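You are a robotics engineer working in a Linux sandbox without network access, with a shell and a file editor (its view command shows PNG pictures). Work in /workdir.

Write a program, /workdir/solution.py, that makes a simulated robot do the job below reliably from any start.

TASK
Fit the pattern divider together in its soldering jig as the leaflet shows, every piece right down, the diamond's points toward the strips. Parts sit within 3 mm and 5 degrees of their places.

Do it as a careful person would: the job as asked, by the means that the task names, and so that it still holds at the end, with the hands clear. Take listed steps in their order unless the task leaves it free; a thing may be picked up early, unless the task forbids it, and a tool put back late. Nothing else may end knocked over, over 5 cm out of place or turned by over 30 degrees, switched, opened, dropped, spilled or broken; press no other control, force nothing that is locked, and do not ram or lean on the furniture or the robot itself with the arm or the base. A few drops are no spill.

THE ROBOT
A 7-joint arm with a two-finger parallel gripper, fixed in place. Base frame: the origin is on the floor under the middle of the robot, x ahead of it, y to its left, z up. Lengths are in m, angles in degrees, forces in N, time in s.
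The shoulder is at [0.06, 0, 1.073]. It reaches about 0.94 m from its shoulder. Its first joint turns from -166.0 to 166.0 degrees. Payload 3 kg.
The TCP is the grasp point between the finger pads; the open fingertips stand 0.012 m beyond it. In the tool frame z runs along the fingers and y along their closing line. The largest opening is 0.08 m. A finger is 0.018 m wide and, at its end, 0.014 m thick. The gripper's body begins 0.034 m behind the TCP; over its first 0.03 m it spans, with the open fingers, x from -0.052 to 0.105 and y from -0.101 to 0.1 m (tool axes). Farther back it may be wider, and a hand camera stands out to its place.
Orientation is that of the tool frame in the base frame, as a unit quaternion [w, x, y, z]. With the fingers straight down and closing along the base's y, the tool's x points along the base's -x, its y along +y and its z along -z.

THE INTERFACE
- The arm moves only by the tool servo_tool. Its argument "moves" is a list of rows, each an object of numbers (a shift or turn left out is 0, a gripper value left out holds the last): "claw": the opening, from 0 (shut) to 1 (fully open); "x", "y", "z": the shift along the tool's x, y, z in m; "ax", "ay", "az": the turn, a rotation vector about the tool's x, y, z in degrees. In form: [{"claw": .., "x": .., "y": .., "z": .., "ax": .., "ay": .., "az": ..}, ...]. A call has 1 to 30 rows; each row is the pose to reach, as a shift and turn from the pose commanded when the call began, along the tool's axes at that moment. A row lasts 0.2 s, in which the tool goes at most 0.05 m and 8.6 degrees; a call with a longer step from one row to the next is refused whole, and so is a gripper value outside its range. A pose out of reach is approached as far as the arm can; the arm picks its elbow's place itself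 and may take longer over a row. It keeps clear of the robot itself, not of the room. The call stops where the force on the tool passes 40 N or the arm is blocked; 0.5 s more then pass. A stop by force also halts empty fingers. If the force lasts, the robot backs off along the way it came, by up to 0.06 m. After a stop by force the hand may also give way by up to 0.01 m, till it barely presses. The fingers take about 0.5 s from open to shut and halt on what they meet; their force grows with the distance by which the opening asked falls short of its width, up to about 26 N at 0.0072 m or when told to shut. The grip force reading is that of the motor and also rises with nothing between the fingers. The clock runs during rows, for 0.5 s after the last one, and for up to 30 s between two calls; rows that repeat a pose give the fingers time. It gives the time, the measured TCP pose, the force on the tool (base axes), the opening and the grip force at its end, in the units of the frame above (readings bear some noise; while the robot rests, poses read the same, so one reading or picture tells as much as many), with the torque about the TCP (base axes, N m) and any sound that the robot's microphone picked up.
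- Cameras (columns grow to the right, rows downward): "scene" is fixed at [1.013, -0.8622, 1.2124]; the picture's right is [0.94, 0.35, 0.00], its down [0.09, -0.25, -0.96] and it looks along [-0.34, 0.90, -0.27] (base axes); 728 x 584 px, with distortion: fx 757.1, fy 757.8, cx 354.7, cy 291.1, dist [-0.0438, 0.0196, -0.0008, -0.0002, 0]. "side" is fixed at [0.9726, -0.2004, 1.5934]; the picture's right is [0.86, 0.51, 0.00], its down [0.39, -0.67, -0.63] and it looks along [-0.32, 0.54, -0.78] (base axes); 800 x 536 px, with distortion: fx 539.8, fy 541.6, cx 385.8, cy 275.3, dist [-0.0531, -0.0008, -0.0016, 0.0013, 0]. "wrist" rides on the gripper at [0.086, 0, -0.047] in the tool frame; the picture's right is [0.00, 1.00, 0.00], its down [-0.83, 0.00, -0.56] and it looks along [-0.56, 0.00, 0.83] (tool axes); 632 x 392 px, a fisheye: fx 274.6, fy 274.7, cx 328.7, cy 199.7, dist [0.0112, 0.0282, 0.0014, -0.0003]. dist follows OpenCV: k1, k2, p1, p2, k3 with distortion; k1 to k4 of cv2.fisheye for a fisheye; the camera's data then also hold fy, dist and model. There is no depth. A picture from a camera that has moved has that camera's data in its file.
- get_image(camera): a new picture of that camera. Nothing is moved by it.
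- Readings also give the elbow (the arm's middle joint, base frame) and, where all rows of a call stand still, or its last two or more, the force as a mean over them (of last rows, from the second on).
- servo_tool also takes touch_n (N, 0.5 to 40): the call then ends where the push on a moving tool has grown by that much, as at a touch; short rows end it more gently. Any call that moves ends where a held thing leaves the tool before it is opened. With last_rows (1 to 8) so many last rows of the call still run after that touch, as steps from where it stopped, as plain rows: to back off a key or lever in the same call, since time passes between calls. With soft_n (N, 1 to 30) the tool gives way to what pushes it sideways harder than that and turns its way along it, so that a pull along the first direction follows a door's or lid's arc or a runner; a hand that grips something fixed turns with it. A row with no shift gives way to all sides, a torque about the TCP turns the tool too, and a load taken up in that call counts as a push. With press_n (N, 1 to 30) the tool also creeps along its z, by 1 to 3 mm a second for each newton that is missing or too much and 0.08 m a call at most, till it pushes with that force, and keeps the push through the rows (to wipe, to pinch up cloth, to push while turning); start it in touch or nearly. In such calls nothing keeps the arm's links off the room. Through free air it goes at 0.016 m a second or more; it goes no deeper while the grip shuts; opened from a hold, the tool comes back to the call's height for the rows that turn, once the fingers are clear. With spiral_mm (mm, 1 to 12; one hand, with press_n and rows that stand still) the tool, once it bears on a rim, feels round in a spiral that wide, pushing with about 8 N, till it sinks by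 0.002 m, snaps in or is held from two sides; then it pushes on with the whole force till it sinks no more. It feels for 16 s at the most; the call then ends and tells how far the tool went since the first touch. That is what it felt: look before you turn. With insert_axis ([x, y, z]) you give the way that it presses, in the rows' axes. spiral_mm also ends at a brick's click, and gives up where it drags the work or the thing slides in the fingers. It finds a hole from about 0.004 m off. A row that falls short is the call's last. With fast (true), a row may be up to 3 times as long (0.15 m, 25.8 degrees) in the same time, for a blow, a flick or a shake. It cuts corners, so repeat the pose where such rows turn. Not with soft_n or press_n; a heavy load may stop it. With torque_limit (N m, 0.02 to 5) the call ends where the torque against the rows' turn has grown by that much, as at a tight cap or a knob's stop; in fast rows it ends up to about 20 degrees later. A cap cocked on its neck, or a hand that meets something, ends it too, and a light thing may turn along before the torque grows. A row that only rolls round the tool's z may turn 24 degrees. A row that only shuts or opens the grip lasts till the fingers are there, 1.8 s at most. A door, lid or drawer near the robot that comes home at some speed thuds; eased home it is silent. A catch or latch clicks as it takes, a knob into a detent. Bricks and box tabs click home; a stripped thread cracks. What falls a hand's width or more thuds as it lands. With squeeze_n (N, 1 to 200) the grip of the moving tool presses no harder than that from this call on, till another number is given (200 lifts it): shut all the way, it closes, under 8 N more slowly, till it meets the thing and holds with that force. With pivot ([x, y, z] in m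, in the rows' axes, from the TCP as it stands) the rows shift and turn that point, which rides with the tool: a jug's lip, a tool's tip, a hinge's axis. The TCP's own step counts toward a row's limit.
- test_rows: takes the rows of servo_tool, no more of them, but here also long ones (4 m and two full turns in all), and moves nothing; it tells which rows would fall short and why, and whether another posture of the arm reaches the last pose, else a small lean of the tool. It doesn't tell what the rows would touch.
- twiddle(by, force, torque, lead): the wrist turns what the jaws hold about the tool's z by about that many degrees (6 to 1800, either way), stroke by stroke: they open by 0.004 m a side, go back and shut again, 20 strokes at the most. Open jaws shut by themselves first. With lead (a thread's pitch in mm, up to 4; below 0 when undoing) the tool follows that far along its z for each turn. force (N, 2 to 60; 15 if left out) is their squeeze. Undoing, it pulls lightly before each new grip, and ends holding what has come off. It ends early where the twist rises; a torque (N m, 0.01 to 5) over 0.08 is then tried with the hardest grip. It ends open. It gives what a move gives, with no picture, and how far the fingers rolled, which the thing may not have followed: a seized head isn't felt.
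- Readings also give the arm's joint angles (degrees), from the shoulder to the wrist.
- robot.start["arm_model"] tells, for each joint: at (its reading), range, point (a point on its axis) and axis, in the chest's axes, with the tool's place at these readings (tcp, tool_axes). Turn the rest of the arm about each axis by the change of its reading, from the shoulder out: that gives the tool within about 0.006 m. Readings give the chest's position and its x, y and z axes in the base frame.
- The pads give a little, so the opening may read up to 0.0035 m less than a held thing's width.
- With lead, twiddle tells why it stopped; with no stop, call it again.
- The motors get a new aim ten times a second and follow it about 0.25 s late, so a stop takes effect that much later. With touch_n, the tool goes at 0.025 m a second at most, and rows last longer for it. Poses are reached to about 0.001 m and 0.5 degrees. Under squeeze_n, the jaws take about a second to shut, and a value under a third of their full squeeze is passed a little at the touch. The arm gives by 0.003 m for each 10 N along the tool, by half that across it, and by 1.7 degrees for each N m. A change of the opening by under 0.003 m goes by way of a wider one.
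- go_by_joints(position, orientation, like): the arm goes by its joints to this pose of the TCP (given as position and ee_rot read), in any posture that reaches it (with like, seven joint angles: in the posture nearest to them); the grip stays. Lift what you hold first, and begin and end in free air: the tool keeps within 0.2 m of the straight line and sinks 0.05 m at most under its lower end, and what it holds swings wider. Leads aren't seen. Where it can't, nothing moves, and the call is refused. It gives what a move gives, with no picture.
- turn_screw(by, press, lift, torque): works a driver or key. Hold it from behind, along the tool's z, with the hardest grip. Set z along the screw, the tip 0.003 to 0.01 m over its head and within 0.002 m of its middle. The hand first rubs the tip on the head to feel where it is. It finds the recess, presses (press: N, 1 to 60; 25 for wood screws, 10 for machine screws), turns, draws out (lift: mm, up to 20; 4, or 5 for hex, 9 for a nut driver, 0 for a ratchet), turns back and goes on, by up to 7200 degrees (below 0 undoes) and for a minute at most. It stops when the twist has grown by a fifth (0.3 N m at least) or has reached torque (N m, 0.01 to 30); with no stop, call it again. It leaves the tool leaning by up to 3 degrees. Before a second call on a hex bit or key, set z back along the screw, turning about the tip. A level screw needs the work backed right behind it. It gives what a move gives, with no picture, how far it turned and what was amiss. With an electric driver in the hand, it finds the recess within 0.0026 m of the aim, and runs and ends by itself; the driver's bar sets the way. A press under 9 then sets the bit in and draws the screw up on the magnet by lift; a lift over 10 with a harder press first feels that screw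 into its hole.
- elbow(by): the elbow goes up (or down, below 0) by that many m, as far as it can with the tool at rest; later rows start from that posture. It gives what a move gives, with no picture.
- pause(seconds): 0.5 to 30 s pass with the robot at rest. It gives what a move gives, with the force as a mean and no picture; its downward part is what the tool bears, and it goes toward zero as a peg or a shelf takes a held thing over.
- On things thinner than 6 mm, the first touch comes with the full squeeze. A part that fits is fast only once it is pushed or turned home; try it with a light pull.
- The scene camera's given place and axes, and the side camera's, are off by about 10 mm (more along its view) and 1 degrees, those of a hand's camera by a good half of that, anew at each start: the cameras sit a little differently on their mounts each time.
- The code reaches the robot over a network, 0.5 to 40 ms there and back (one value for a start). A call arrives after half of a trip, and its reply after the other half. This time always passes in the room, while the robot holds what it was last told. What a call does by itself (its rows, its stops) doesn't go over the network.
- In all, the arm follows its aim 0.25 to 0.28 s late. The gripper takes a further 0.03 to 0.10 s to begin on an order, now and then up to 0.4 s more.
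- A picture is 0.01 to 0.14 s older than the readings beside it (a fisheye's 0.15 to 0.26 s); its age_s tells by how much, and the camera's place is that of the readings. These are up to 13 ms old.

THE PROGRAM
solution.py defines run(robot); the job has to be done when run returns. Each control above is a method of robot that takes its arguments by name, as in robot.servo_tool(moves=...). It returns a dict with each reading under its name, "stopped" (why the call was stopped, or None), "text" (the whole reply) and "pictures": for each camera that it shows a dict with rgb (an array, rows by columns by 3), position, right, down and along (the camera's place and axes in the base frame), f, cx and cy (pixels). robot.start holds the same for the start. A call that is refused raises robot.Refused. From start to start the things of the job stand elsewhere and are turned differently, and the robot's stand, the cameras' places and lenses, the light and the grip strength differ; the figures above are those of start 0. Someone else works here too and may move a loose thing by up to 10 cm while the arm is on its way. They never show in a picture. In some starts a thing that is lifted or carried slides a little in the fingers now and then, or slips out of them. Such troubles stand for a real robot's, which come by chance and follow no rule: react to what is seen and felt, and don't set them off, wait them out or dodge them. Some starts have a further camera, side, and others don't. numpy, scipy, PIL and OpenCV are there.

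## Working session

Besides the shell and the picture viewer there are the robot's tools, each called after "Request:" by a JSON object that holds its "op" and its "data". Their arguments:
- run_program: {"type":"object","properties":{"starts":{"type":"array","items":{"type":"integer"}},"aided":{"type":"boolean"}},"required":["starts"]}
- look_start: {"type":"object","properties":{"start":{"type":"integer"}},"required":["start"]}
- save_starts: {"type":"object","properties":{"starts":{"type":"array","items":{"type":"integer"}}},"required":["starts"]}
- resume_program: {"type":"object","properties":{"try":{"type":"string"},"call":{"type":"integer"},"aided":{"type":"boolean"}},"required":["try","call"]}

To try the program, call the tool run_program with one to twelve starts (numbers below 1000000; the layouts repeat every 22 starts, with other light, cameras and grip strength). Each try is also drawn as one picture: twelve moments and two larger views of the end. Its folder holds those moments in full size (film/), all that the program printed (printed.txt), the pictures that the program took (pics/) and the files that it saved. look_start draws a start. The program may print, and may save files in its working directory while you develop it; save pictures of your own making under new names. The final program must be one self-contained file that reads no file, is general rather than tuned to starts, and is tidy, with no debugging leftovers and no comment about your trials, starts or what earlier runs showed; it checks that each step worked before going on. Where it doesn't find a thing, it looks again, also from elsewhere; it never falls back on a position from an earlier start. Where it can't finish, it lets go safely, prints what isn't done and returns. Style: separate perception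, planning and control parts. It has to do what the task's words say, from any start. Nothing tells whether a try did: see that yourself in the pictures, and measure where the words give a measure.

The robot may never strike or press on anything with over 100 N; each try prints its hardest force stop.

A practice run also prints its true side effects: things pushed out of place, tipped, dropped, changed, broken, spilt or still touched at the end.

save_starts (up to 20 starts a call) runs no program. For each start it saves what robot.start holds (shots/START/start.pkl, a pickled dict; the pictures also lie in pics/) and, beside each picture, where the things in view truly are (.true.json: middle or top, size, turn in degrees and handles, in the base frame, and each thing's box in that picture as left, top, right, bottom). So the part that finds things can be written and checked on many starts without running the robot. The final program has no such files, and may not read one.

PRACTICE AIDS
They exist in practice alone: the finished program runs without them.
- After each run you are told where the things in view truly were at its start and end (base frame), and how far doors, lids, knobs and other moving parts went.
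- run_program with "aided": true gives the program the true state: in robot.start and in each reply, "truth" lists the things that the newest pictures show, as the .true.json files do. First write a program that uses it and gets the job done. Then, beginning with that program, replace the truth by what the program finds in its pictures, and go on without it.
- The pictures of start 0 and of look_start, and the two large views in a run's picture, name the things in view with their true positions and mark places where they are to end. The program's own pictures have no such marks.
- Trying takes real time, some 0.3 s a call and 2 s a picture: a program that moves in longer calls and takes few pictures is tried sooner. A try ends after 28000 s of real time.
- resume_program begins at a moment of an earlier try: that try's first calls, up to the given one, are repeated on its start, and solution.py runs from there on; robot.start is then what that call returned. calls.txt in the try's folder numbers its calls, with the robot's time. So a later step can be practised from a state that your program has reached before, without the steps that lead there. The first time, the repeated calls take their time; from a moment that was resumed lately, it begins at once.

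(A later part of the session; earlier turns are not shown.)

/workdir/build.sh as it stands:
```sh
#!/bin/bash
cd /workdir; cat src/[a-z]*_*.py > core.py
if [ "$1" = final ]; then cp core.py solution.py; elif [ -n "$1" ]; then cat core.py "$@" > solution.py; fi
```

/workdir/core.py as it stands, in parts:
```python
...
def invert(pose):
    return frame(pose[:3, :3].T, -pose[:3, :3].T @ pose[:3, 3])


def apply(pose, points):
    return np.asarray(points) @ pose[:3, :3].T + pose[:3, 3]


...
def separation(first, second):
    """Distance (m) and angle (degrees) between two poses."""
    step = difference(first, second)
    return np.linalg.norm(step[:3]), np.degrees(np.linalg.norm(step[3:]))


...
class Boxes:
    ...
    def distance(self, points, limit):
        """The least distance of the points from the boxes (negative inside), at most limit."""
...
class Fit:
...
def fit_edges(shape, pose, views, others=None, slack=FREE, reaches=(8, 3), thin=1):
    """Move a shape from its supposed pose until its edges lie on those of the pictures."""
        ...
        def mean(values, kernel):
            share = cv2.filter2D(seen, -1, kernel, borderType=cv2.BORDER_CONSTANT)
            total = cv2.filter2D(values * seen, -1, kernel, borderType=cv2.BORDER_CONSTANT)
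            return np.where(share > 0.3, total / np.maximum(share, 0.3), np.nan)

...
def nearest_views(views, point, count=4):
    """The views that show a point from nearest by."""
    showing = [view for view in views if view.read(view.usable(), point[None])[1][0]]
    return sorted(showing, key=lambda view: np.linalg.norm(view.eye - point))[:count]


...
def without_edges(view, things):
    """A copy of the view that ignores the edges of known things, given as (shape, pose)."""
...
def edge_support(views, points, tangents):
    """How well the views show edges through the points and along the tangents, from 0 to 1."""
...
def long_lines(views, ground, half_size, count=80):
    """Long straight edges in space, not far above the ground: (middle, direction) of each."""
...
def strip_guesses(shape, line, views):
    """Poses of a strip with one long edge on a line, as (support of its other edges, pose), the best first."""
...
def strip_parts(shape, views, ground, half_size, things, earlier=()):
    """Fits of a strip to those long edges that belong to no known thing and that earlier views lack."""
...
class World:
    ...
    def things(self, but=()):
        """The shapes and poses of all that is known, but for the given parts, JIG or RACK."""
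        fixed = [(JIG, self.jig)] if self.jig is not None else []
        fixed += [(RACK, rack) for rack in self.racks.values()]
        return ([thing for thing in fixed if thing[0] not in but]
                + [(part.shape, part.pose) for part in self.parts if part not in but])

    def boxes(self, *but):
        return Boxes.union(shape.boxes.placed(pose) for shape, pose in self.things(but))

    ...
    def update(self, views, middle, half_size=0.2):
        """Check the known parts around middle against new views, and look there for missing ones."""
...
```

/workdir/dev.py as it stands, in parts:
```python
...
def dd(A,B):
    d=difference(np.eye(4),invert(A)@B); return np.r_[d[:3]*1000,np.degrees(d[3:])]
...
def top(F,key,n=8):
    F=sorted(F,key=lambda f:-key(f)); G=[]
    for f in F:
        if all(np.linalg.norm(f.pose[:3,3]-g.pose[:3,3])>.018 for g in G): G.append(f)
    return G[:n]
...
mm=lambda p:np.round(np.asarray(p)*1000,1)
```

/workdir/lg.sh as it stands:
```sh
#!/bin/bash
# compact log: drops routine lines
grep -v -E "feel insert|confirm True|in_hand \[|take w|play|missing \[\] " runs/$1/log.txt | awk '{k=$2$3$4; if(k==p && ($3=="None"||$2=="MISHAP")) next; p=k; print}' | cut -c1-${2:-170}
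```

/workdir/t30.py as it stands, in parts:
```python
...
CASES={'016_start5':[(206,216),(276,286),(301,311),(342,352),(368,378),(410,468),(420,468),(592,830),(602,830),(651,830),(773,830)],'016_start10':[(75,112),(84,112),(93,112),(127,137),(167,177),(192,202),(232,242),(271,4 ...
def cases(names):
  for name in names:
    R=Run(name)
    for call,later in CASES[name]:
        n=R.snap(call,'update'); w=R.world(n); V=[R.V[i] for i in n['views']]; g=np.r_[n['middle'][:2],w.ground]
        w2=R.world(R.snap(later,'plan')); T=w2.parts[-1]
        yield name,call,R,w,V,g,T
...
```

Request:
{"op": "run_program", "data": {"starts": [54,55,56,57,58,59,60,61]}}

```text
start 54: the simulator could not run this start; take another

start 55: the program ran to its end; ended at 779 s after 488 calls; force stops 0; side effects: none; picture: runs/032_start55/film.png
truly, at the start (base frame, m): soldering jig middle [0.643, 0.318, 0.765], turned -45.0 degrees; long brass strip middle [0.548, 0.576, 0.762], turned -45.0 degrees; tinned cross strip middle [0.788, 0.244, 0.762], turned 45.0 degrees; copper ring middle [0.291, 0.47, 0.762], turned -84.0 degrees; long brass strip middle [0.518, 0.547, 0.762], turned -45.0 degrees; tinned cross strip middle [0.818, 0.214, 0.762], turned 45.0 degrees; copper ring middle [0.342, 0.362, 0.759], turned 100.0 degrees; long brass strip middle [0.489, 0.517, 0.762], turned -45.0 degrees; tinned cross strip middle [0.848, 0.185, 0.762], turned 45.0 degrees; copper ring middle [0.467, 0.262, 0.762], turned 40.0 degrees; long brass strip middle [0.459, 0.487, 0.762], turned -45.0 degrees; tinned cross strip middle [0.878, 0.155, 0.762], turned 45.0 degrees; copper ring middle [0.606, 0.127, 0.762], turned -27.0 degrees; copper diamond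 middle [0.719, -0.015, 0.759], turned -153.0 degrees; bridge handle middle [0.904, 0.001, 0.776], turned -132.0 degrees
truly, at the end (base frame, m): soldering jig middle [0.644, 0.318, 0.765], turned -45.0 degrees; long brass strip middle [0.591, 0.265, 0.782], turned -45.0 degrees; tinned cross strip middle [0.591, 0.372, 0.782], turned 45.0 degrees; copper ring middle [0.645, 0.247, 0.782], turned -115.0 degrees; long brass strip middle [0.626, 0.301, 0.782], turned -45.0 degrees; tinned cross strip middle [0.626, 0.336, 0.782], turned 45.0 degrees; copper ring middle [0.573, 0.318, 0.782], turned 115.0 degrees; long brass strip middle [0.662, 0.336, 0.782], turned -45.0 degrees; tinned cross strip middle [0.662, 0.3, 0.782], turned 45.0 degrees; copper ring middle [0.644, 0.39, 0.782], turned 41.0 degrees; long brass strip middle [0.697, 0.371, 0.782], turned -45.0 degrees; tinned cross strip middle [0.697, 0.265, 0.782], turned 45.0 degrees; copper ring middle [0.715, 0.318, 0.782], turned -13.0 degrees; copper diamond middle [0.644, 0.317, 0.782], turned -88.0 degrees; bridge handle middle [0.645, 0.318, 0.817], turned -45.0 degrees; divider board middle [0.637, 0.311, 0.75], turned -45.0 degrees
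Mishap: the long strip is not in the fingers.
Mishap: the cross strip is not in the fingers.
Mishap: the cross strip is not in the fingers.
The divider is fitted together.

start 56: the program ran to its end; ended at 998 s after 603 calls; force stops 0; side effects: none; picture: runs/032_start56/film.png
truly, at the start (base frame, m): soldering jig middle [0.587, 0.392, 0.765], turned 127.0 degrees; long brass strip middle [0.513, 0.682, 0.762], turned -45.0 degrees; tinned cross strip middle [0.753, 0.35, 0.762], turned 45.0 degrees; copper ring middle [0.269, 0.59, 0.762], turned 35.0 degrees; long brass strip middle [0.483, 0.653, 0.762], turned -45.0 degrees; tinned cross strip middle [0.783, 0.32, 0.762], turned 45.0 degrees; copper ring middle [0.433, 0.518, 0.762], turned -63.0 degrees; long brass strip middle [0.453, 0.623, 0.762], turned -45.0 degrees; tinned cross strip middle [0.812, 0.291, 0.762], turned 45.0 degrees; copper ring middle [0.391, 0.421, 0.762], turned 38.0 degrees; long brass strip middle [0.424, 0.593, 0.762], turned -45.0 degrees; tinned cross strip middle [0.842, 0.261, 0.762], turned 45.0 degrees; copper ring middle [0.624, 0.171, 0.762], turned 69.0 degrees; copper diamond middle [0.742, 0.123, 0.762], turned 8.0 degrees; bridge handle middle [0.854, 0.192, 0.78], turned -45.0 degrees
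truly, at the end (base frame, m): soldering jig middle [0.587, 0.392, 0.765], turned 127.0 degrees; long brass strip middle [0.527, 0.347, 0.782], turned -53.0 degrees; tinned cross strip middle [0.542, 0.452, 0.782], turned 37.0 degrees; copper ring middle [0.517, 0.402, 0.782], turned -4.0 degrees; long brass strip middle [0.567, 0.377, 0.782], turned -53.0 degrees; tinned cross strip middle [0.572, 0.412, 0.782], turned 37.0 degrees; copper ring middle [0.577, 0.321, 0.782], turned -87.0 degrees; long brass strip middle [0.607, 0.407, 0.782], turned -53.0 degrees; tinned cross strip middle [0.602, 0.372, 0.782], turned -143.0 degrees; copper ring middle [0.597, 0.462, 0.782], turned 30.0 degrees; long brass strip middle [0.647, 0.437, 0.782], turned -53.0 degrees; tinned cross strip middle [0.632, 0.332, 0.782], turned 37.0 degrees; copper ring middle [0.657, 0.382, 0.782], turned 91.0 degrees; copper diamond middle [0.586, 0.393, 0.782], turned 81.0 degrees; bridge handle middle [0.587, 0.392, 0.817], turned -53.0 degrees; divider board middle [0.601, 0.417, 0.75], turned -45.0 degrees
Mishap: the cross strip is not in the fingers.
Mishap: the cross strip is not in the fingers.
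Mishap: the cross strip is not in the fingers.
Mishap: the cross strip is not in the fingers.
The divider is fitted together.

start 57: the program ran to its end; ended at 696 s after 449 calls; force stops 0; side effects: none; picture: runs/032_start57/film.png
truly, at the start (base frame, m): soldering jig middle [0.608, 0.424, 0.765], turned -45.0 degrees; long brass strip middle [0.513, 0.682, 0.762], turned -45.0 degrees; tinned cross strip middle [0.753, 0.35, 0.762], turned 45.0 degrees; copper ring middle [0.235, 0.596, 0.758], turned 127.0 degrees; long brass strip middle [0.483, 0.653, 0.762], turned -45.0 degrees; tinned cross strip middle [0.783, 0.32, 0.762], turned 45.0 degrees; copper ring middle [0.313, 0.558, 0.762], turned -11.0 degrees; long brass strip middle [0.453, 0.623, 0.762], turned -45.0 degrees; tinned cross strip middle [0.812, 0.291, 0.762], turned 45.0 degrees; copper ring middle [0.391, 0.433, 0.762], turned 86.0 degrees; long brass strip middle [0.424, 0.593, 0.762], turned -45.0 degrees; tinned cross strip middle [0.842, 0.261, 0.762], turned 45.0 degrees; copper ring middle [0.644, 0.179, 0.762], turned 127.0 degrees; copper diamond middle [0.753, 0.173, 0.762], turned -148.0 degrees; bridge handle middle [0.906, 0.254, 0.776], turned -40.0 degrees
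truly, at the end (base frame, m): soldering jig middle [0.608, 0.424, 0.765], turned -45.0 degrees; long brass strip middle [0.555, 0.371, 0.782], turned -45.0 degrees; tinned cross strip middle [0.555, 0.478, 0.782], turned 45.0 degrees; copper ring middle [0.537, 0.423, 0.782], turned 66.0 degrees; long brass strip middle [0.591, 0.407, 0.782], turned 135.0 degrees; tinned cross strip middle [0.59, 0.442, 0.782], turned 45.0 degrees; copper ring middle [0.609, 0.354, 0.782], turned -40.0 degrees; long brass strip middle [0.626, 0.442, 0.782], turned -45.0 degrees; tinned cross strip middle [0.626, 0.407, 0.782], turned 45.0 degrees; copper ring middle [0.608, 0.495, 0.782], turned 72.0 degrees; long brass strip middle [0.661, 0.477, 0.782], turned -45.0 degrees; tinned cross strip middle [0.661, 0.371, 0.782], turned 45.0 degrees; copper ring middle [0.679, 0.423, 0.782], turned 142.0 degrees; copper diamond middle [0.607, 0.425, 0.782], turned -90.0 degrees; bridge handle middle [0.608, 0.424, 0.817], turned -45.0 degrees; divider board middle [0.601, 0.417, 0.75], turned -45.0 degrees
Mishap: the long strip is not in the fingers.
Mishap: the long strip is not in the fingers.
Mishap: the cross strip is not in the fingers.
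The divider is fitted together.

start 58: the program ran to its end; ended at 910 s after 580 calls; force stops 0; side effects: none; picture: runs/032_start58/film.png
truly, at the start (base frame, m): soldering jig middle [0.608, 0.424, 0.765], turned -45.0 degrees; long brass strip middle [0.513, 0.682, 0.762], turned -45.0 degrees; tinned cross strip middle [0.753, 0.35, 0.762], turned 45.0 degrees; copper ring middle [0.317, 0.614, 0.762], turned -72.0 degrees; long brass strip middle [0.483, 0.653, 0.762], turned -45.0 degrees; tinned cross strip middle [0.783, 0.32, 0.762], turned 45.0 degrees; copper ring middle [0.385, 0.566, 0.762], turned -52.0 degrees; long brass strip middle [0.453, 0.623, 0.762], turned -45.0 degrees; tinned cross strip middle [0.812, 0.291, 0.762], turned 45.0 degrees; copper ring middle [0.43, 0.385, 0.762], turned -165.0 degrees; long brass strip middle [0.424, 0.593, 0.762], turned -45.0 degrees; tinned cross strip middle [0.842, 0.261, 0.762], turned 45.0 degrees; copper ring middle [0.672, 0.252, 0.762], turned -156.0 degrees; copper diamond middle [0.673, 0.158, 0.762], turned -153.0 degrees; bridge handle middle [0.854, 0.192, 0.78], turned -45.0 degrees; divider board middle [0.601, 0.417, 0.75], turned -45.0 degrees
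truly, at the end (base frame, m): soldering jig middle [0.608, 0.424, 0.765], turned -45.0 degrees; long brass strip middle [0.555, 0.372, 0.782], turned -45.0 degrees; tinned cross strip middle [0.555, 0.477, 0.782], turned 45.0 degrees; copper ring middle [0.538, 0.424, 0.782], turned -103.0 degrees; long brass strip middle [0.591, 0.407, 0.782], turned -45.0 degrees; tinned cross strip middle [0.591, 0.442, 0.782], turned 45.0 degrees; copper ring middle [0.609, 0.353, 0.782], turned -70.0 degrees; long brass strip middle [0.626, 0.442, 0.782], turned -45.0 degrees; tinned cross strip middle [0.626, 0.407, 0.782], turned 45.0 degrees; copper ring middle [0.679, 0.423, 0.782], turned -180.0 degrees; long brass strip middle [0.662, 0.477, 0.782], turned -45.0 degrees; tinned cross strip middle [0.662, 0.371, 0.782], turned 45.0 degrees; copper ring middle [0.609, 0.494, 0.782], turned -148.0 degrees; copper diamond middle [0.608, 0.426, 0.782], turned -90.0 degrees; bridge handle middle [0.608, 0.424, 0.817], turned -45.0 degrees; divider board middle [0.601, 0.417, 0.75], turned -45.0 degrees
Mishap: the long strip is not in the fingers.
Mishap: the cross strip is not in the fingers.
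Mishap: the cross strip is not in the fingers.
Mishap: the ring is not in the fingers.
The divider is fitted together.

start 59: the program ran to its end; ended at 735 s after 490 calls; force stops 0; side effects: none; picture: runs/032_start59/film.png
truly, at the start (base frame, m): soldering jig middle [0.573, 0.389, 0.765], turned -45.0 degrees; long brass strip middle [0.477, 0.647, 0.762], turned -45.0 degrees; tinned cross strip middle [0.718, 0.315, 0.762], turned 45.0 degrees; copper ring middle [0.268, 0.6, 0.762], turned 40.0 degrees; long brass strip middle [0.448, 0.617, 0.762], turned -45.0 degrees; tinned cross strip middle [0.747, 0.285, 0.762], turned 45.0 degrees; copper ring middle [0.245, 0.486, 0.762], turned 72.0 degrees; long brass strip middle [0.418, 0.588, 0.762], turned -45.0 degrees; tinned cross strip middle [0.777, 0.255, 0.762], turned 45.0 degrees; copper ring middle [0.373, 0.387, 0.762], turned 50.0 degrees; long brass strip middle [0.388, 0.558, 0.762], turned -45.0 degrees; tinned cross strip middle [0.807, 0.226, 0.762], turned 45.0 degrees; copper ring middle [0.515, 0.243, 0.762], turned 50.0 degrees; copper diamond middle [0.616, 0.09, 0.759], turned 158.0 degrees; bridge handle middle [0.792, 0.07, 0.776], turned 178.0 degrees; divider board middle [0.566, 0.382, 0.75], turned -45.0 degrees
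truly, at the end (base frame, m): soldering jig middle [0.573, 0.389, 0.765], turned -45.0 degrees; long brass strip middle [0.52, 0.336, 0.782], turned -45.0 degrees; tinned cross strip middle [0.52, 0.442, 0.782], turned 45.0 degrees; copper ring middle [0.503, 0.389, 0.782], turned 10.0 degrees; long brass strip middle [0.555, 0.372, 0.782], turned -45.0 degrees; tinned cross strip middle [0.59, 0.372, 0.782], turned 45.0 degrees; copper ring middle [0.573, 0.318, 0.782], turned 27.0 degrees; long brass strip middle [0.591, 0.407, 0.782], turned -45.0 degrees; tinned cross strip middle [0.626, 0.336, 0.782], turned 45.0 degrees; copper ring middle [0.573, 0.459, 0.782], turned 50.0 degrees; long brass strip middle [0.626, 0.442, 0.782], turned -45.0 degrees; tinned cross strip middle [0.555, 0.407, 0.782], turned 45.0 degrees; copper ring middle [0.644, 0.389, 0.782], turned 48.0 degrees; copper diamond middle [0.571, 0.389, 0.782], turned 179.0 degrees; bridge handle middle [0.573, 0.389, 0.817], turned 135.0 degrees; divider board middle [0.566, 0.381, 0.75], turned -45.0 degrees
Mishap: the cross strip is not in the fingers.
Mishap: the cross strip is not in the fingers.
Mishap: the ring is not in the fingers.
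The divider is fitted together.

start 60: the simulator could not run this start; take another

start 61: the program ran to its end; ended at 800 s after 503 calls; force stops 0; side effects: none; picture: runs/032_start61/film.png
truly, at the start (base frame, m): soldering jig middle [0.608, 0.424, 0.765], turned -45.0 degrees; long brass strip middle [0.513, 0.682, 0.762], turned -45.0 degrees; tinned cross strip middle [0.753, 0.35, 0.762], turned 45.0 degrees; copper ring middle [0.242, 0.678, 0.753], turned -127.0 degrees; long brass strip middle [0.483, 0.653, 0.762], turned -45.0 degrees; tinned cross strip middle [0.783, 0.32, 0.762], turned 45.0 degrees; copper ring middle [0.358, 0.595, 0.762], turned 64.0 degrees; long brass strip middle [0.453, 0.623, 0.762], turned -45.0 degrees; tinned cross strip middle [0.812, 0.291, 0.762], turned 45.0 degrees; copper ring middle [0.388, 0.419, 0.762], turned 46.0 degrees; long brass strip middle [0.424, 0.593, 0.762], turned -45.0 degrees; tinned cross strip middle [0.842, 0.261, 0.762], turned 45.0 degrees; copper ring middle [0.626, 0.184, 0.762], turned -3.0 degrees; copper diamond middle [0.725, 0.146, 0.762], turned 64.0 degrees; bridge handle middle [0.815, 0.093, 0.776], turned -67.0 degrees
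truly, at the end (base frame, m): soldering jig middle [0.608, 0.425, 0.765], turned -45.0 degrees; long brass strip middle [0.556, 0.372, 0.782], turned 135.0 degrees; tinned cross strip middle [0.556, 0.478, 0.782], turned 45.0 degrees; copper ring middle [0.538, 0.425, 0.782], turned -157.0 degrees; long brass strip middle [0.591, 0.407, 0.782], turned -45.0 degrees; tinned cross strip middle [0.591, 0.442, 0.782], turned 45.0 degrees; copper ring middle [0.609, 0.354, 0.782], turned 18.0 degrees; long brass strip middle [0.626, 0.443, 0.782], turned -45.0 degrees; tinned cross strip middle [0.627, 0.407, 0.782], turned 45.0 degrees; copper ring middle [0.609, 0.495, 0.782], turned 46.0 degrees; long brass strip middle [0.662, 0.478, 0.782], turned -45.0 degrees; tinned cross strip middle [0.662, 0.372, 0.782], turned 45.0 degrees; copper ring middle [0.68, 0.424, 0.782], turned 12.0 degrees; copper diamond middle [0.609, 0.426, 0.782], turned 90.0 degrees; bridge handle middle [0.609, 0.425, 0.817], turned -45.0 degrees; divider board middle [0.601, 0.418, 0.75], turned -45.0 degrees
Mishap: the long strip is not in the fingers.
Mishap: the cross strip is not in the fingers.
Mishap: the diamond is not in the fingers.
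The divider is fitted together.
```

```bash
cd /workdir; diff -r src src_v032 && echo same; ls runs | tail -12; for k in 55 56 57 58 59 61; do echo "== $k"; ./lg.sh 032_start$k 170 | grep -E "INJECT|MISHAP|adopt|stroke|erect cross|erect long|park|None|False|Trace"; done; ls runs/032_start55; ls runs/032_start54 runs/032_start60 2>&1 | head
```

```text
same
031_start50
031_start51
031_start52
031_start53
032_start54
032_start55
032_start56
032_start57
032_start58
032_start59
032_start60
032_start61
== 55
44 INJECT long strip 9 9 [698. 372. 820.]
46 MISHAP in seat the long strip is not in the fingers [698.3 374.  818.3]
59 adopt long strip [690.9 394.2 777.8] tilt 92 1.15 1.17 0.44
59 next_plan erect long strip [690.9 394.2 777.8] tilt 92 cost 21.1 hold [0. 7. 0.] lean 90 roll 0 j7 -104 0.1s
159 confirm False long strip [699.9 370.2 782.1] 0.60 0.79 0.47 2681 [3.3 0.  5.6 0.4]
159 adopt long strip [700.2 370.2 788.5] tilt 4 1.17 1.14 0.67
255 INJECT cross strip 7 8 [713. 246. 842.]
257 MISHAP in seat the cross strip is not in the fingers [692.8 255.9 843.6]
269 adopt cross strip [745.2 239.3 761.8] tilt 2 0.98 0.88 0.95
278 INJECT cross strip 3 3 [690. 259. 843.]
280 MISHAP in seat the cross strip is not in the fingers [690.7 258.2 844.3]
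292 adopt cross strip [700.8 267.2 796.5] tilt 89 1.23 1.17 1.00
292 next_plan erect cross strip [700.8 267.2 796.5] tilt 89 cost 21.0 hold [ 0. -7.  0.] lean 90 roll 0 j7 -23 0.1s
== 56
148 INJECT cross strip 8 8 [571. 412. 835.]
150 MISHAP in seat the cross strip is not in the fingers [572.3 409.5 832.2]
162 adopt cross strip [599.6 407.1 796.6] tilt 89 1.17 1.12 1.00
162 next_plan park ring [432.7 518.1 762. ] tilt 0 cost 0.1 hold [ 0.  0. 15.] lean 0 roll 0 j7 -36 1.0s
189 adopt ring [655.8 249.7 761.9] tilt 0 0.95 0.97 0.58
189 next_plan erect cross strip [599.6 407.1 796.6] tilt 89 cost 22.5 hold [-10.  -7.   0.] lean 90 roll 0 j7 1 0.1s
229 INJECT cross strip 7 8 [627. 362. 844.]
231 MISHAP in seat the cross strip is not in the fingers [601.2 371.  845.1]
243 adopt cross strip [640.1 362.6 796.6] tilt 89 1.24 1.20 1.00
243 next_plan erect cross strip [640.1 362.6 796.6] tilt 89 cost 24.1 hold [  0.  -12.6   0. ] lean 90 roll 0 j7 -7 0.2s
252 MISHAP in take the cross strip is not in the fingers [639.8 362.9 812.1]
265 adopt cross strip [640.9 362.2 796.4] tilt 89 1.24 1.18 1.00
265 next_plan erect cross strip [640.9 362.2 796.4] tilt 89 cost 24.1 hold [  0.  -12.6   0. ] lean 90 roll 0 j7 -7 0.3s
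288 INJECT cross strip 4 11 [480. 505. 841.]
290 MISHAP in seat the cross strip is not in the fingers [551.2 427.8 843.2]
415 adopt cross strip [462.3 523.3 762.9] tilt 1 1.04 0.95 1.00
== 57
44 INJECT long strip 2 9 [478. 567. 820.]
46 MISHAP in seat the long strip is not in the fingers [583. 515. 820.]
59 adopt long strip [457.6 579.1 772.2] tilt 0 1.05 0.98 0.61
104 INJECT long strip 4 10 [517. 579. 833.]
106 MISHAP in seat the long strip is not in the fingers [559.1 479.2 835.8]
119 adopt long strip [498.6 580.9 766.4] tilt 90 1.01 1.04 0.83
119 next_plan erect long strip [498.6 580.9 766.4] tilt 90 cost 21.3 hold [0. 7. 0.] lean 90 roll 0 j7 101 0.1s
193 INJECT cross strip 9 9 [556. 477. 841.]
195 MISHAP in seat the cross strip is not in the fingers [557.8 477.3 840.7]
207 adopt cross strip [565.3 476.7 795.9] tilt 89 1.14 1.07 0.99
207 next_plan erect cross strip [565.3 476.7 795.9] tilt 89 cost 21.2 hold [ 0. -7.  0.] lean 90 roll 0 j7 -2 0.1s
== 58
80 INJECT long strip 10 10 [581. 430. 827.]
82 MISHAP in seat the long strip is not in the fingers [590.4 405.6 820.7]
96 adopt long strip [573.6 447.2 790.6] tilt 5 1.15 1.04 0.74
189 MISHAP in seat the cross strip is not in the fingers [813.2 289.4 807.4]
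263 adopt cross strip [815.1 286.9 773.1] tilt 1 1.03 0.86 0.99
271 INJECT cross strip 8 8 [627. 406. 843.]
273 MISHAP in seat the cross strip is not in the fingers [626.6 405.8 843.4]
285 adopt cross strip [644.1 399.3 796.7] tilt 89 1.11 1.09 0.99
285 next_plan park ring [317.6 613.1 762.5] tilt 0 cost 0.1 hold [ 0.  0. 15.] lean 0 roll 0 j7 -24 1.0s
311 adopt ring [766.5 336.6 762.1] tilt 0 1.09 1.10 0.66
311 next_plan park ring [386.1 565.7 762.6] tilt 0 cost 0.0 hold [ 0.  0. 15.] lean 0 roll 0 j7 -30 2.1s
338 adopt ring [742.2 163.3 762.2] tilt 0 1.14 1.13 0.63
338 next_plan erect cross strip [644.1 399.3 796.7] tilt 89 cost 21.2 hold [ 0. -7.  0.] lean 90 roll 0 j7 -11 0.1s
445 MISHAP in seat the ring is not in the fingers [616.1 342.6 843.3]
457 adopt ring [681.4 251.  762. ] tilt 0 1.02 1.01 0.60
== 59
129 INJECT cross strip 6 9 [587. 401. 842.]
131 MISHAP in seat the cross strip is not in the fingers [518.5 442.7 841.6]
155 adopt cross strip [604.9 385.7 794.9] tilt 1 1.19 1.08 0.99
181 INJECT cross strip 11 11 [556. 407. 835.]
183 MISHAP in seat the cross strip is not in the fingers [554.3 409.2 833.5]
195 adopt cross strip [574.6 397.7 796.5] tilt 89 1.19 1.16 0.99
195 next_plan erect cross strip [574.6 397.7 796.5] tilt 89 cost 21.2 hold [ 0. -7.  0.] lean 90 roll 0 j7 -7 0.1s
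282 INJECT ring 7 7 [645. 390. 843.]
284 MISHAP in seat the ring is not in the fingers [644.  388.8 842.5]
296 adopt ring [626.7 366.4 808.3] tilt 0 1.15 1.17 0.60
== 61
100 INJECT long strip 8 11 [545. 455. 837.]
102 MISHAP in seat the long strip is not in the fingers [557.  370.7 831.5]
115 adopt long strip [534.7 477.7 789.1] tilt 57 1.10 1.02 0.67
115 next_plan stroke long strip [534.7 477.7 789.1] tilt 57 by [-17.6  16.3   0. ] lean 0 0.7s
133 adopt long strip [516.4 490.4 786.7] tilt 59 1.05 1.08 0.76
133 next_plan park ring [359.6 594.9 762.6] tilt 0 cost 0.1 hold [ 0.  0. 15.] lean 0 roll 0 j7 -27 0.9s
159 adopt ring [657.5 248.9 762.5] tilt 0 0.95 0.97 0.45
159 next_plan erect long strip [516.4 490.4 786.7] tilt 59 cost 27.5 hold [-10.   7.   0.] lean 90 roll 0 j7 90 0.4s
215 INJECT cross strip 6 9 [623. 434. 842.]
217 MISHAP in seat the cross strip is not in the fingers [557.1 476.3 841. ]
229 adopt cross strip [634.  430.2 796.9] tilt 90 1.24 1.15 1.00
229 next_plan erect cross strip [634.  430.2 796.9] tilt 90 cost 22.3 hold [-10.  -7.   0.] lean 90 roll 0 j7 -8 0.2s
415 INJECT diamond 4 11 [683. 247. 817.]
417 MISHAP in seat the diamond is not in the fingers [642.2 348.8 843.7]
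429 adopt diamond [692.6 225.8 762.3] tilt 2 0.93 1.01 0.45
calls.txt
film
film.png
log.stream
log.txt
pics
printed.txt
solution.py
runs/032_start54:
log.stream
log.txt
pics
printed.txt
solution.py

runs/032_start60:
log.stream
log.txt
```

```bash
cd /workdir && for k in 54 60; do echo "== $k"; tail -n 4 runs/032_start$k/log.txt | cut -c1-160; cat runs/032_start$k/printed.txt; ls -la --time-style=full-iso runs/032_start$k | head; done; ls -la --time-style=full-iso runs/032_start5[5-9]/log.txt; free -m; dmesg 2>/dev/null | grep -i -E "oom|killed" | tail -5; ./lg.sh 032_start56 | sed -n '/^290/,/^415 adopt/p'; ./lg.sh 032_start58 | sed -n '/^189/,/^263 adopt/p'
```

```text
== 54
293 feel insert 6 - [-0.4  1.1  1.8] [ 0.1  0.  -0.3] [ 1.  1. -1.]
295 next_plan seat ring [263.3 491.8 761.7] tilt 0 cost 0.1 hold [ 0.  0. 15.] lean 0 roll 0 j7 -23 0.0s
298 confirm True ring [263.1 491.9 761.9] 1.07 1.07 0.57 1693 
302 take w 45.1
Mishap: the long strip is not in the fingers.
Mishap: the cross strip is not in the fingers.
total 36980
drwxr-xr-x   4 agent agent     4096 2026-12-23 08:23:56.851157190 +0000 .
drwxr-xr-x 106 agent agent     4096 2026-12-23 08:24:02.503156936 +0000 ..
drwxr-xr-x   2 agent agent    20480 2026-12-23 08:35:40.003125612 +0000 .link
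-rw-r--r--   1 agent agent 37687022 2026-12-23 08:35:40.003125612 +0000 log.stream
-rw-r--r--   1 agent agent     4985 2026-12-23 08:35:40.007125612 +0000 log.txt
drwxr-xr-x   2 agent agent     4096 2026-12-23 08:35:30.598105432 +0000 pics
-rw-r--r--   1 agent agent       93 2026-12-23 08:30:32.087139440 +0000 printed.txt
-rw-r--r--   1 agent agent   123803 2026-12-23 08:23:55.526706287 +0000 solution.py
== 60
307 play [ 0.6 -0.   0. ]
312 feel insert 6 - [0.1 0.4 0.1] [-0.4  0.1 -0.8] [-1. -1.  2.]
314 next_plan seat ring [582.6 237.6 761.9] tilt 0 cost 0.1 hold [ 0.  0. 15.] lean 0 roll 0 j7 -36 0.2s
317 confirm True ring [582.7 237.8 762.1] 1.11 1.12 0.65 1870 
Mishap: the long strip is not in the fingers.
Mishap: the long strip is not in the fingers.
Mishap: the long strip is not in the fingers.
total 39868
drwxr-xr-x   4 agent agent     4096 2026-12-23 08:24:02.443156939 +0000 .
drwxr-xr-x 106 agent agent     4096 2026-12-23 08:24:02.503156936 +0000 ..
drwxr-xr-x   2 agent agent    20480 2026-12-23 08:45:43.094019274 +0000 .link
-rw-r--r--   1 agent agent 40643248 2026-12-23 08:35:42.287125509 +0000 log.stream
-rw-r--r--   1 agent agent     5430 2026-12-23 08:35:39.007125657 +0000 log.txt
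drwxr-xr-x   2 agent agent     4096 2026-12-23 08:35:38.796172195 +0000 pics
-rw-r--r--   1 agent agent      138 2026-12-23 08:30:11.423140368 +0000 printed.txt
-rw-r--r--   1 agent agent   123803 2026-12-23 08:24:00.972905724 +0000 solution.py
-rw-r--r-- 1 agent agent 7962 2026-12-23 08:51:55.187081818 +0000 runs/032_start55/log.txt
-rw-r--r-- 1 agent agent 8254 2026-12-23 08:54:52.447073857 +0000 runs/032_start56/log.txt
-rw-r--r-- 1 agent agent 7016 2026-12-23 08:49:45.223087654 +0000 runs/032_start57/log.txt
-rw-r--r-- 1 agent agent 8233 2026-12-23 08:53:43.047076974 +0000 runs/032_start58/log.txt
-rw-r--r-- 1 agent agent 7532 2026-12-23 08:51:02.171084199 +0000 runs/032_start59/log.txt
               total        used        free      shared  buff/cache   available
Mem:            3984         299        3761          13          96        3685
Swap:              0           0           0
290 MISHAP in seat the cross strip is not in the fingers [551.2 427.8 843.2]
302 update [551.2 427.8 843.2] missing ['cross strip'] 5.4s
315 update [640.9 362.2 796.4] missing ['cross strip'] 3.0s
327 update [586.  391.5 748.8] missing ['cross strip'] 3.2s
340 update [735.3 191.  748.8] missing ['cross strip'] 1.9s
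352 update [436.8 592.1 748.8] missing ['cross strip'] 2.3s
365 update [836.7  54.6 748.8] missing ['cross strip'] 1.3s
378 update [335.3 728.5 748.8] missing ['cross strip'] 1.9s
390 update [457.6 296.  748.8] missing ['cross strip'] 3.3s
403 update [606.9  95.5 748.8] missing ['cross strip'] 2.6s
415 adopt cross strip [462.3 523.3 762.9] tilt 1 1.04 0.95 1.00
189 MISHAP in seat the cross strip is not in the fingers [813.2 289.4 807.4]
201 update [813.2 289.4 807.4] missing ['cross strip'] 2.3s
213 update [813.2 289.8 762.3] missing ['cross strip'] 2.2s
225 update [609.  423.5 749.3] missing ['cross strip'] 3.3s
238 update [761.7 225.5 749.3] missing ['cross strip'] 2.8s
250 update [456.4 621.5 749.3] missing ['cross strip'] 1.7s
263 adopt cross strip [815.1 286.9 773.1] tilt 1 1.03 0.86 0.99
```

```bash
cd /workdir && cat t28.py t30.py replay.py
```

```text
from dev import *
import sys
for name in sys.argv[1:]:
  R=Run(name); S=[n for n in R.snaps]
  for k,n in enumerate(S):
    if n['what']!='update' or len(n['views'])>5: continue
    w=R.world(n); V=[R.V[i] for i in n['views']]; g=np.r_[n['middle'][:2],w.ground]
    for p in list(w.parts):
        if p.shape in STRIPS and w.seat_under(p) is None and w.slot_under(p) is None: w.parts.remove(p)
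    for sh in STRIPS:
        if sh not in w.missing(): continue
        t=time.time(); F=strip_parts(sh,V,g,.2,w.things(),w.first_views); t=time.time()-t; N=len(w.parts); w.adopt(F,V); A=[p.pose for p in w.parts[N:]]
        print(name,n['call'],mm(g[:2]),'%.1fs'%t,' | '.join('%s%s t%d %.2f %.2f %.2f %d'%('*'*any(f.pose is a for a in A),np.round(f.pose[:3,3]*1000).astype(int),tilt(f.pose),f.score/w.quality,f.detail/w.quality,f.colour,f.seen) for f in top([f for f in F if w.convincing(f)],lambda f:f.merit,3)),flush=True)
from dev import *
import sys
CASES={'016_start5':[(206,216),(276,286),(301,311),(342,352),(368,378),(410,468),(420,468),(592,830),(602,830),(651,830),(773,830)],'016_start10':[(75,112),(84,112),(93,112),(127,137),(167,177),(192,202),(232,242),(271,437),(299,437),(347,437)],'016_start6':[(221,230),(260,269)],'016_start7':[(134,152),(143,152)]}
def cases(names):
  for name in names:
    R=Run(name)
    for call,later in CASES[name]:
        n=R.snap(call,'update'); w=R.world(n); V=[R.V[i] for i in n['views']]; g=np.r_[n['middle'][:2],w.ground]
        w2=R.world(R.snap(later,'plan')); T=w2.parts[-1]
        yield name,call,R,w,V,g,T
if __name__=='__main__':
  for name,call,R,w,V,g,T in cases(sys.argv[1:]):
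    sh=T.shape; views=nearest_views(V,g,5); earlier=nearest_views(w.first_views,g,5); fresh=[without_edges(v,w.things()) for v in views]
    f=fit_edges(sh,T.pose,fresh,w.boxes(),reaches=(5,3)); print(name,call,'dist',mm(np.linalg.norm(T.place-g)),'true fit %.2f %.2f %.2f %d w%d'%(f.score/w.quality,f.detail/w.quality,f.colour,f.seen,f.witnesses),'moved',mm(separation(f.pose,T.pose)[0]),'gap',mm(w.boxes().distance(apply(f.pose,sh.skin),.01)))
    L=long_lines(fresh,g,.2)
    for k,(m,way) in enumerate(L):
        l=apply(invert(f.pose),m+np.outer((-.05,.05),way))
        if np.all(np.hypot(l[:,1],np.abs(l[:,2])-.013)<.004):
            pts=m+np.outer(np.linspace(-.07,.07,29),way); G=strip_guesses(sh,(m,way),views)
            print('    line',k,len(L),'slide',mm(l[:,0].mean()),'old %.2f new %.2f'%(edge_support(earlier,pts,way).mean(),edge_support(views,pts,way).mean()),[(round(s,2),np.round(dd(f.pose,p)[:3]).astype(int).tolist()) for s,p in G[:3]])
    print('    best',' | '.join('%s %.2f %.2f %.2f %d'%(np.round(dd(f.pose,q.pose)[:3]).astype(int),q.score/w.quality,q.detail/w.quality,q.colour,q.seen) for q in top(strip_parts(sh,V,g,.2,w.things(),w.first_views),lambda f:f.merit,2)))
# replay a logged run through core.py (no robot): memory / time profile, regression check
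import sys,pickle,time,resource,numpy as np,importlib
def rss():
print('python',rss())
import core
print('import',rss())
log,snaps,bias,start=__import__('dev').read_log(f'runs/{sys.argv[1]}'); del snaps
import cv2,json,glob
pics={}
for f in sorted(glob.glob(f'runs/{sys.argv[1]}/pics/000_*.png')):
    n=f.split('_')[-1][:-4]; j=json.load(open(f[:-4]+'.json')); j['rgb']=cv2.imread(f)[...,::-1].copy(); pics[n]=j
start['pictures']=pics
base=rss()[0]; print('log',rss())
class Refused(Exception): pass
class Fake:
    def __init__(s): s.start=start; s.Refused=Refused; s.i=0; s.hw=0; s.bad=0
    def __getattr__(s,n):
        def call(**k):
            lab,m,a,o=log[s.i]; s.i+=1
            if m!=n: print('diverged at',s.i,n,m); raise SystemExit
            if n=='servo_tool':
                e=max(abs(a['moves'][-1].get(q,0)-k['moves'][-1].get(q,0)) for q in 'xyz')
                if e>1e-4 and s.bad<5: s.bad+=1; print('differs',s.i,lab,round(e*1000,2))
            r,h=rss()
            if h>s.hw+15: s.hw=h; print(s.i,lab,'rss',r-base,'peak',h-base,'t %.0f'%time.process_time())
            return o
        return call
core.run(Fake()); print('end',rss(),base,time.process_time())
```

```bash
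cd /workdir && cat > t52.py <<'EOF'
from t30 import *
CASES.update({'032_start56':[(302,416),(327,416),(352,416),(390,416),(415,416)],'032_start58':[(201,264),(213,264),(238,264),(263,264)]})
for name,call,R,w,V,g,T in cases(['032_start56','032_start58']):
    sh=T.shape; views=nearest_views(V,g,5); earlier=nearest_views(w.first_views,g,5); fresh=[without_edges(v,w.things()) for v in views]
    f=fit_edges(sh,T.pose,fresh,w.boxes(),reaches=(5,3)); print(name,call,mm(T.place),'dist',mm(np.linalg.norm(T.place-g)),'true fit %.2f %.2f %.2f %d w%d'%(f.score/w.quality,f.detail/w.quality,f.colour,f.seen,f.witnesses),'moved',mm(separation(f.pose,T.pose)[0]),'gap',mm(w.boxes().distance(apply(f.pose,sh.skin),.01)))
    L=long_lines(fresh,g,.2)
    for k,(m,way) in enumerate(L):
        l=apply(invert(f.pose),m+np.outer((-.05,.05),way))
        if np.all(np.hypot(l[:,1],np.abs(l[:,2])-.013)<.004):
            pts=m+np.outer(np.linspace(-.07,.07,29),way); G=strip_guesses(sh,(m,way),views)
            print('    line',k,len(L),'z',mm(l[:,2].mean()),'slide',mm(l[:,0].mean()),'old %.2f new %.2f'%(edge_support(earlier,pts,way).mean(),edge_support(views,pts,way).mean()),[(round(s,2),np.round(dd(f.pose,p)[:3]).astype(int).tolist()) for s,p in G[:3]])
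    print('    best',' | '.join('%s %.2f %.2f %.2f %d'%(np.round(dd(f.pose,q.pose)[:3]).astype(int),q.score/w.quality,q.detail/w.quality,q.colour,q.seen) for q in top(strip_parts(sh,V,g,.2,w.things(),w.first_views),lambda f:f.merit,2)))
EOF
python t52.py
```

```text
032_start56 302 [462.3 523.3 762.9] dist 131.3 true fit 1.01 0.81 1.00 1729 w4 moved 0.1 gap 0.3
    line 8 80 z 12.8 slide 0.4 old 0.11 new 0.92 [(np.float64(0.15), [-3, 1, 0]), (np.float64(0.13), [24, -6, 24]), (np.float64(0.1), [20, -11, 16])]
    line 19 80 z 14.2 slide 1.7 old 0.07 new 0.87 [(np.float64(0.24), [1, -1, 1]), (np.float64(0.21), [17, -12, 22]), (np.float64(0.15), [32, -6, 26])]
    line 20 80 z 11.9 slide 1.1 old 0.05 new 0.85 [(np.float64(0.16), [-1, 0, -1]), (np.float64(0.16), [24, -11, 22]), (np.float64(0.11), [18, -14, 17])]
    line 23 80 z 12.3 slide 4.3 old 0.05 new 0.88 [(np.float64(0.22), [1, -1, -1]), (np.float64(0.15), [19, -11, 21]), (np.float64(0.11), [12, -10, 2])]
    best [243 195 -27] 1.10 0.88 0.87 756 | [166 212  -9] 1.07 0.83 0.89 749
032_start56 327 [462.3 523.3 762.9] dist 181.3 true fit 1.00 0.80 1.00 1332 w4 moved 0.8 gap 0.2
    line 9 80 z 12.6 slide 0.9 old 0.10 new 0.89 [(np.float64(0.19), [-1, 1, 0]), (np.float64(0.16), [28, -7, 23]), (np.float64(0.13), [28, 12, 4])]
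    line 14 80 z 15.4 slide 2.0 old 0.10 new 0.86 [(np.float64(0.22), [25, 2, 3]), (np.float64(0.18), [26, -13, 24]), (np.float64(0.09), [30, -15, 17])]
    line 29 80 z 11.0 slide 2.2 old 0.05 new 0.78 [(np.float64(0.27), [31, 4, 0]), (np.float64(0.2), [1, -1, -2]), (np.float64(0.14), [31, -11, 20])]
    best [196 208 -22] 1.00 0.87 0.91 680 | [  4  12 -16] 0.83 0.64 1.00 1117
032_start56 352 [462.3 523.3 762.9] dist 74.7 true fit 1.03 0.85 0.99 2139 w4 moved 0.9 gap 0.6
    line 3 80 z 12.6 slide 2.3 old 0.04 new 0.97 [(np.float64(0.55), [1, -2, 0]), (np.float64(0.32), [17, -10, 2]), (np.float64(0.19), [17, -1, 26])]
    line 12 80 z 14.5 slide 0.0 old 0.09 new 0.90 [(np.float64(0.48), [6, 0, 1]), (np.float64(0.27), [10, -7, 4]), (np.float64(0.15), [-7, 0, 28])]
    line 13 80 z 12.0 slide 0.3 old 0.09 new 0.89 [(np.float64(0.48), [-3, 0, -1]), (np.float64(0.28), [9, -7, 3]), (np.float64(0.23), [20, 1, 25])]
    line 17 80 z -12.8 slide 15.8 old 0.06 new 0.87 [(np.float64(0.6), [1, -2, 0]), (np.float64(0.43), [20, -4, -26]), (np.float64(0.19), [44, -8, -1])]
    line 19 80 z -14.9 slide 1.6 old 0.04 new 0.86 [(np.float64(0.65), [0, -1, -2]), (np.float64(0.48), [16, -3, -28]), (np.float64(0.16), [11, -11, -24])]
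    line 35 80 z -16.5 slide 1.3 old 0.06 new 0.73 [(np.float64(0.59), [1, 0, -4]), (np.float64(0.34), [10, -2, -29]), (np.float64(0.17), [27, -10, -25])]
    best [0 0 0] 1.03 0.85 0.99 2136
032_start56 390 [462.3 523.3 762.9] dist 227.8 true fit 1.10 0.94 1.00 1131 w4 moved 1.1 gap -0.4
    best [ 156 -218   13] 0.67 0.67 0.51 1925 | [  73 -181    7] 0.66 0.58 0.57 1889
032_start56 415 [462.3 523.3 762.9] dist 156.8 true fit 1.04 0.94 1.00 1725 w4 moved 0.0 gap 0.4
    line 7 80 z 10.7 slide -5.5 old 0.09 new 0.94 [(np.float64(0.35), [2, 6, -1]), (np.float64(0.32), [8, 1, -2]), (np.float64(0.28), [13, -9, 1])]
    line 10 80 z 14.6 slide -1.4 old 0.13 new 0.91 [(np.float64(0.44), [0, 0, 2]), (np.float64(0.29), [-1, 7, 3]), (np.float64(0.24), [3, -11, 8])]
    line 12 80 z 12.4 slide -5.5 old 0.10 new 0.91 [(np.float64(0.37), [0, -1, -1]), (np.float64(0.32), [-1, -10, 2]), (np.float64(0.27), [-3, 6, 2])]
    line 76 80 z -14.5 slide 2.4 old 0.03 new 0.59 [(np.float64(0.7), [-1, -1, -2]), (np.float64(0.17), [16, -4, -27]), (np.float64(0.16), [-21, 6, -27])]
    best [0 0 0] 1.04 0.95 1.00 1715 | [-153  130  -14] 0.80 0.79 0.31 1081
032_start58 201 [815.1 286.9 773.1] dist 24.1 true fit 1.00 0.79 0.99 1625 w4 moved 0.3 gap 0.3
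    line 5 80 z 13.4 slide 0.7 old 0.31 new 0.96 [(np.float64(0.2), [-4, 3, 1]), (np.float64(0.17), [-17, -6, 26]), (np.float64(0.17), [2, -4, 1])]
    line 13 80 z 9.4 slide -0.1 old 0.33 new 0.93 [(np.float64(0.19), [-9, 4, -3]), (np.float64(0.14), [-9, -2, 22]), (np.float64(0.12), [-12, 13, 12])]
    line 16 80 z 12.8 slide -1.2 old 0.26 new 0.92 [(np.float64(0.2), [-6, 4, 0]), (np.float64(0.15), [-15, -4, 25]), (np.float64(0.12), [-10, 15, 13])]
    line 21 80 z 16.4 slide 5.4 old 0.37 new 0.92 [(np.float64(0.2), [-5, 3, 4]), (np.float64(0.18), [-17, -5, 28]), (np.float64(0.14), [4, -4, 4])]
    line 76 80 z -16.4 slide 0.0 old 0.57 new 0.50 [(np.float64(0.44), [0, 0, -3]), (np.float64(0.12), [21, 7, -28]), (np.float64(0.08), [-12, 13, -19])]
    best [-5  4  0] 0.90 0.67 0.94 1655 | [-32  11 -24] 0.68 0.60 0.82 1231
032_start58 213 [815.1 286.9 773.1] dist 24.1 true fit 1.01 0.78 0.99 1834 w4 moved 0.2 gap 0.5
    line 5 80 z 12.8 slide 1.8 old 0.31 new 0.97 [(np.float64(0.22), [0, -1, 0]), (np.float64(0.22), [0, 6, 2]), (np.float64(0.18), [-13, -9, 23])]
    line 10 80 z 9.4 slide -0.3 old 0.31 new 0.95 [(np.float64(0.23), [0, 1, -4]), (np.float64(0.21), [0, 9, 0]), (np.float64(0.17), [28, -7, 20])]
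    line 12 80 z 16.1 slide 2.9 old 0.35 new 0.94 [(np.float64(0.2), [-12, 6, 5]), (np.float64(0.2), [1, -2, 3]), (np.float64(0.19), [-12, -8, 27])]
    line 19 80 z 12.2 slide -0.8 old 0.25 new 0.89 [(np.float64(0.19), [-11, 9, 1]), (np.float64(0.15), [-17, -7, 22]), (np.float64(0.14), [1, 1, -1])]
    line 76 80 z -14.0 slide 1.1 old 0.54 new 0.48 [(np.float64(0.33), [-1, 0, -1]), (np.float64(0.1), [-12, 13, -17]), (np.float64(0.06), [-6, 11, -8])]
    best [0 0 0] 1.01 0.78 0.99 1837 | [ -22 -186   53] 0.71 0.61 0.63 1125
032_start58 238 [815.1 286.9 773.1] dist 84.8 true fit 0.99 0.82 0.99 1477 w4 moved 0.3 gap 0.5
    line 1 80 z 13.1 slide 0.7 old 0.31 new 0.97 [(np.float64(0.22), [-1, 5, 2]), (np.float64(0.2), [-1, -1, 0]), (np.float64(0.17), [2, 11, 16])]
    line 4 80 z 9.1 slide 0.7 old 0.33 new 0.96 [(np.float64(0.2), [-2, 7, -2]), (np.float64(0.12), [28, -6, 20]), (np.float64(0.1), [-1, 12, 14])]
    line 9 80 z 11.2 slide -1.0 old 0.27 new 0.93 [(np.float64(0.23), [-2, 8, 0]), (np.float64(0.18), [11, 14, 13]), (np.float64(0.15), [-2, 1, -2])]
    line 12 80 z 16.3 slide 3.7 old 0.40 new 0.92 [(np.float64(0.23), [1, 5, 4]), (np.float64(0.19), [-7, 13, 16]), (np.float64(0.13), [16, -4, 4])]
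    line 13 80 z 13.2 slide 2.4 old 0.26 new 0.90 [(np.float64(0.23), [-2, 7, 1]), (np.float64(0.22), [-2, 15, 13]), (np.float64(0.16), [-1, 1, 0])]
    best [0 0 0] 0.99 0.82 0.99 1478 | [21  1 11] 0.63 0.55 0.87 1724
032_start58 263 [815.1 286.9 773.1] dist 203.8 true fit 1.04 0.89 0.99 1014 w3 moved 0.1 gap 0.2
    line 10 59 z 11.8 slide -7.1 old 0.36 new 0.90 [(np.float64(0.28), [-1, -3, -1]), (np.float64(0.2), [-23, -8, 0]), (np.float64(0.08), [21, 9, 21])]
    line 12 59 z 13.7 slide -0.0 old 0.41 new 0.91 [(np.float64(0.15), [7, 2, 1]), (np.float64(0.14), [-14, -8, 5]), (np.float64(0.08), [-28, 12, 23])]
    line 13 59 z 12.9 slide 1.0 old 0.37 new 0.88 [(np.float64(0.28), [-4, -2, 0]), (np.float64(0.2), [-13, -9, 3]), (np.float64(0.11), [-27, 9, 22])]
    line 42 59 z -13.5 slide 2.0 old 0.56 new 0.54 [(np.float64(0.42), [1, 1, 0]), (np.float64(0.11), [32, -10, -22]), (np.float64(0.1), [-7, 14, -13])]
    best [0 0 0] 1.03 0.86 0.99 1016 | [-26  -7 -28] 0.80 0.72 0.92 828
```

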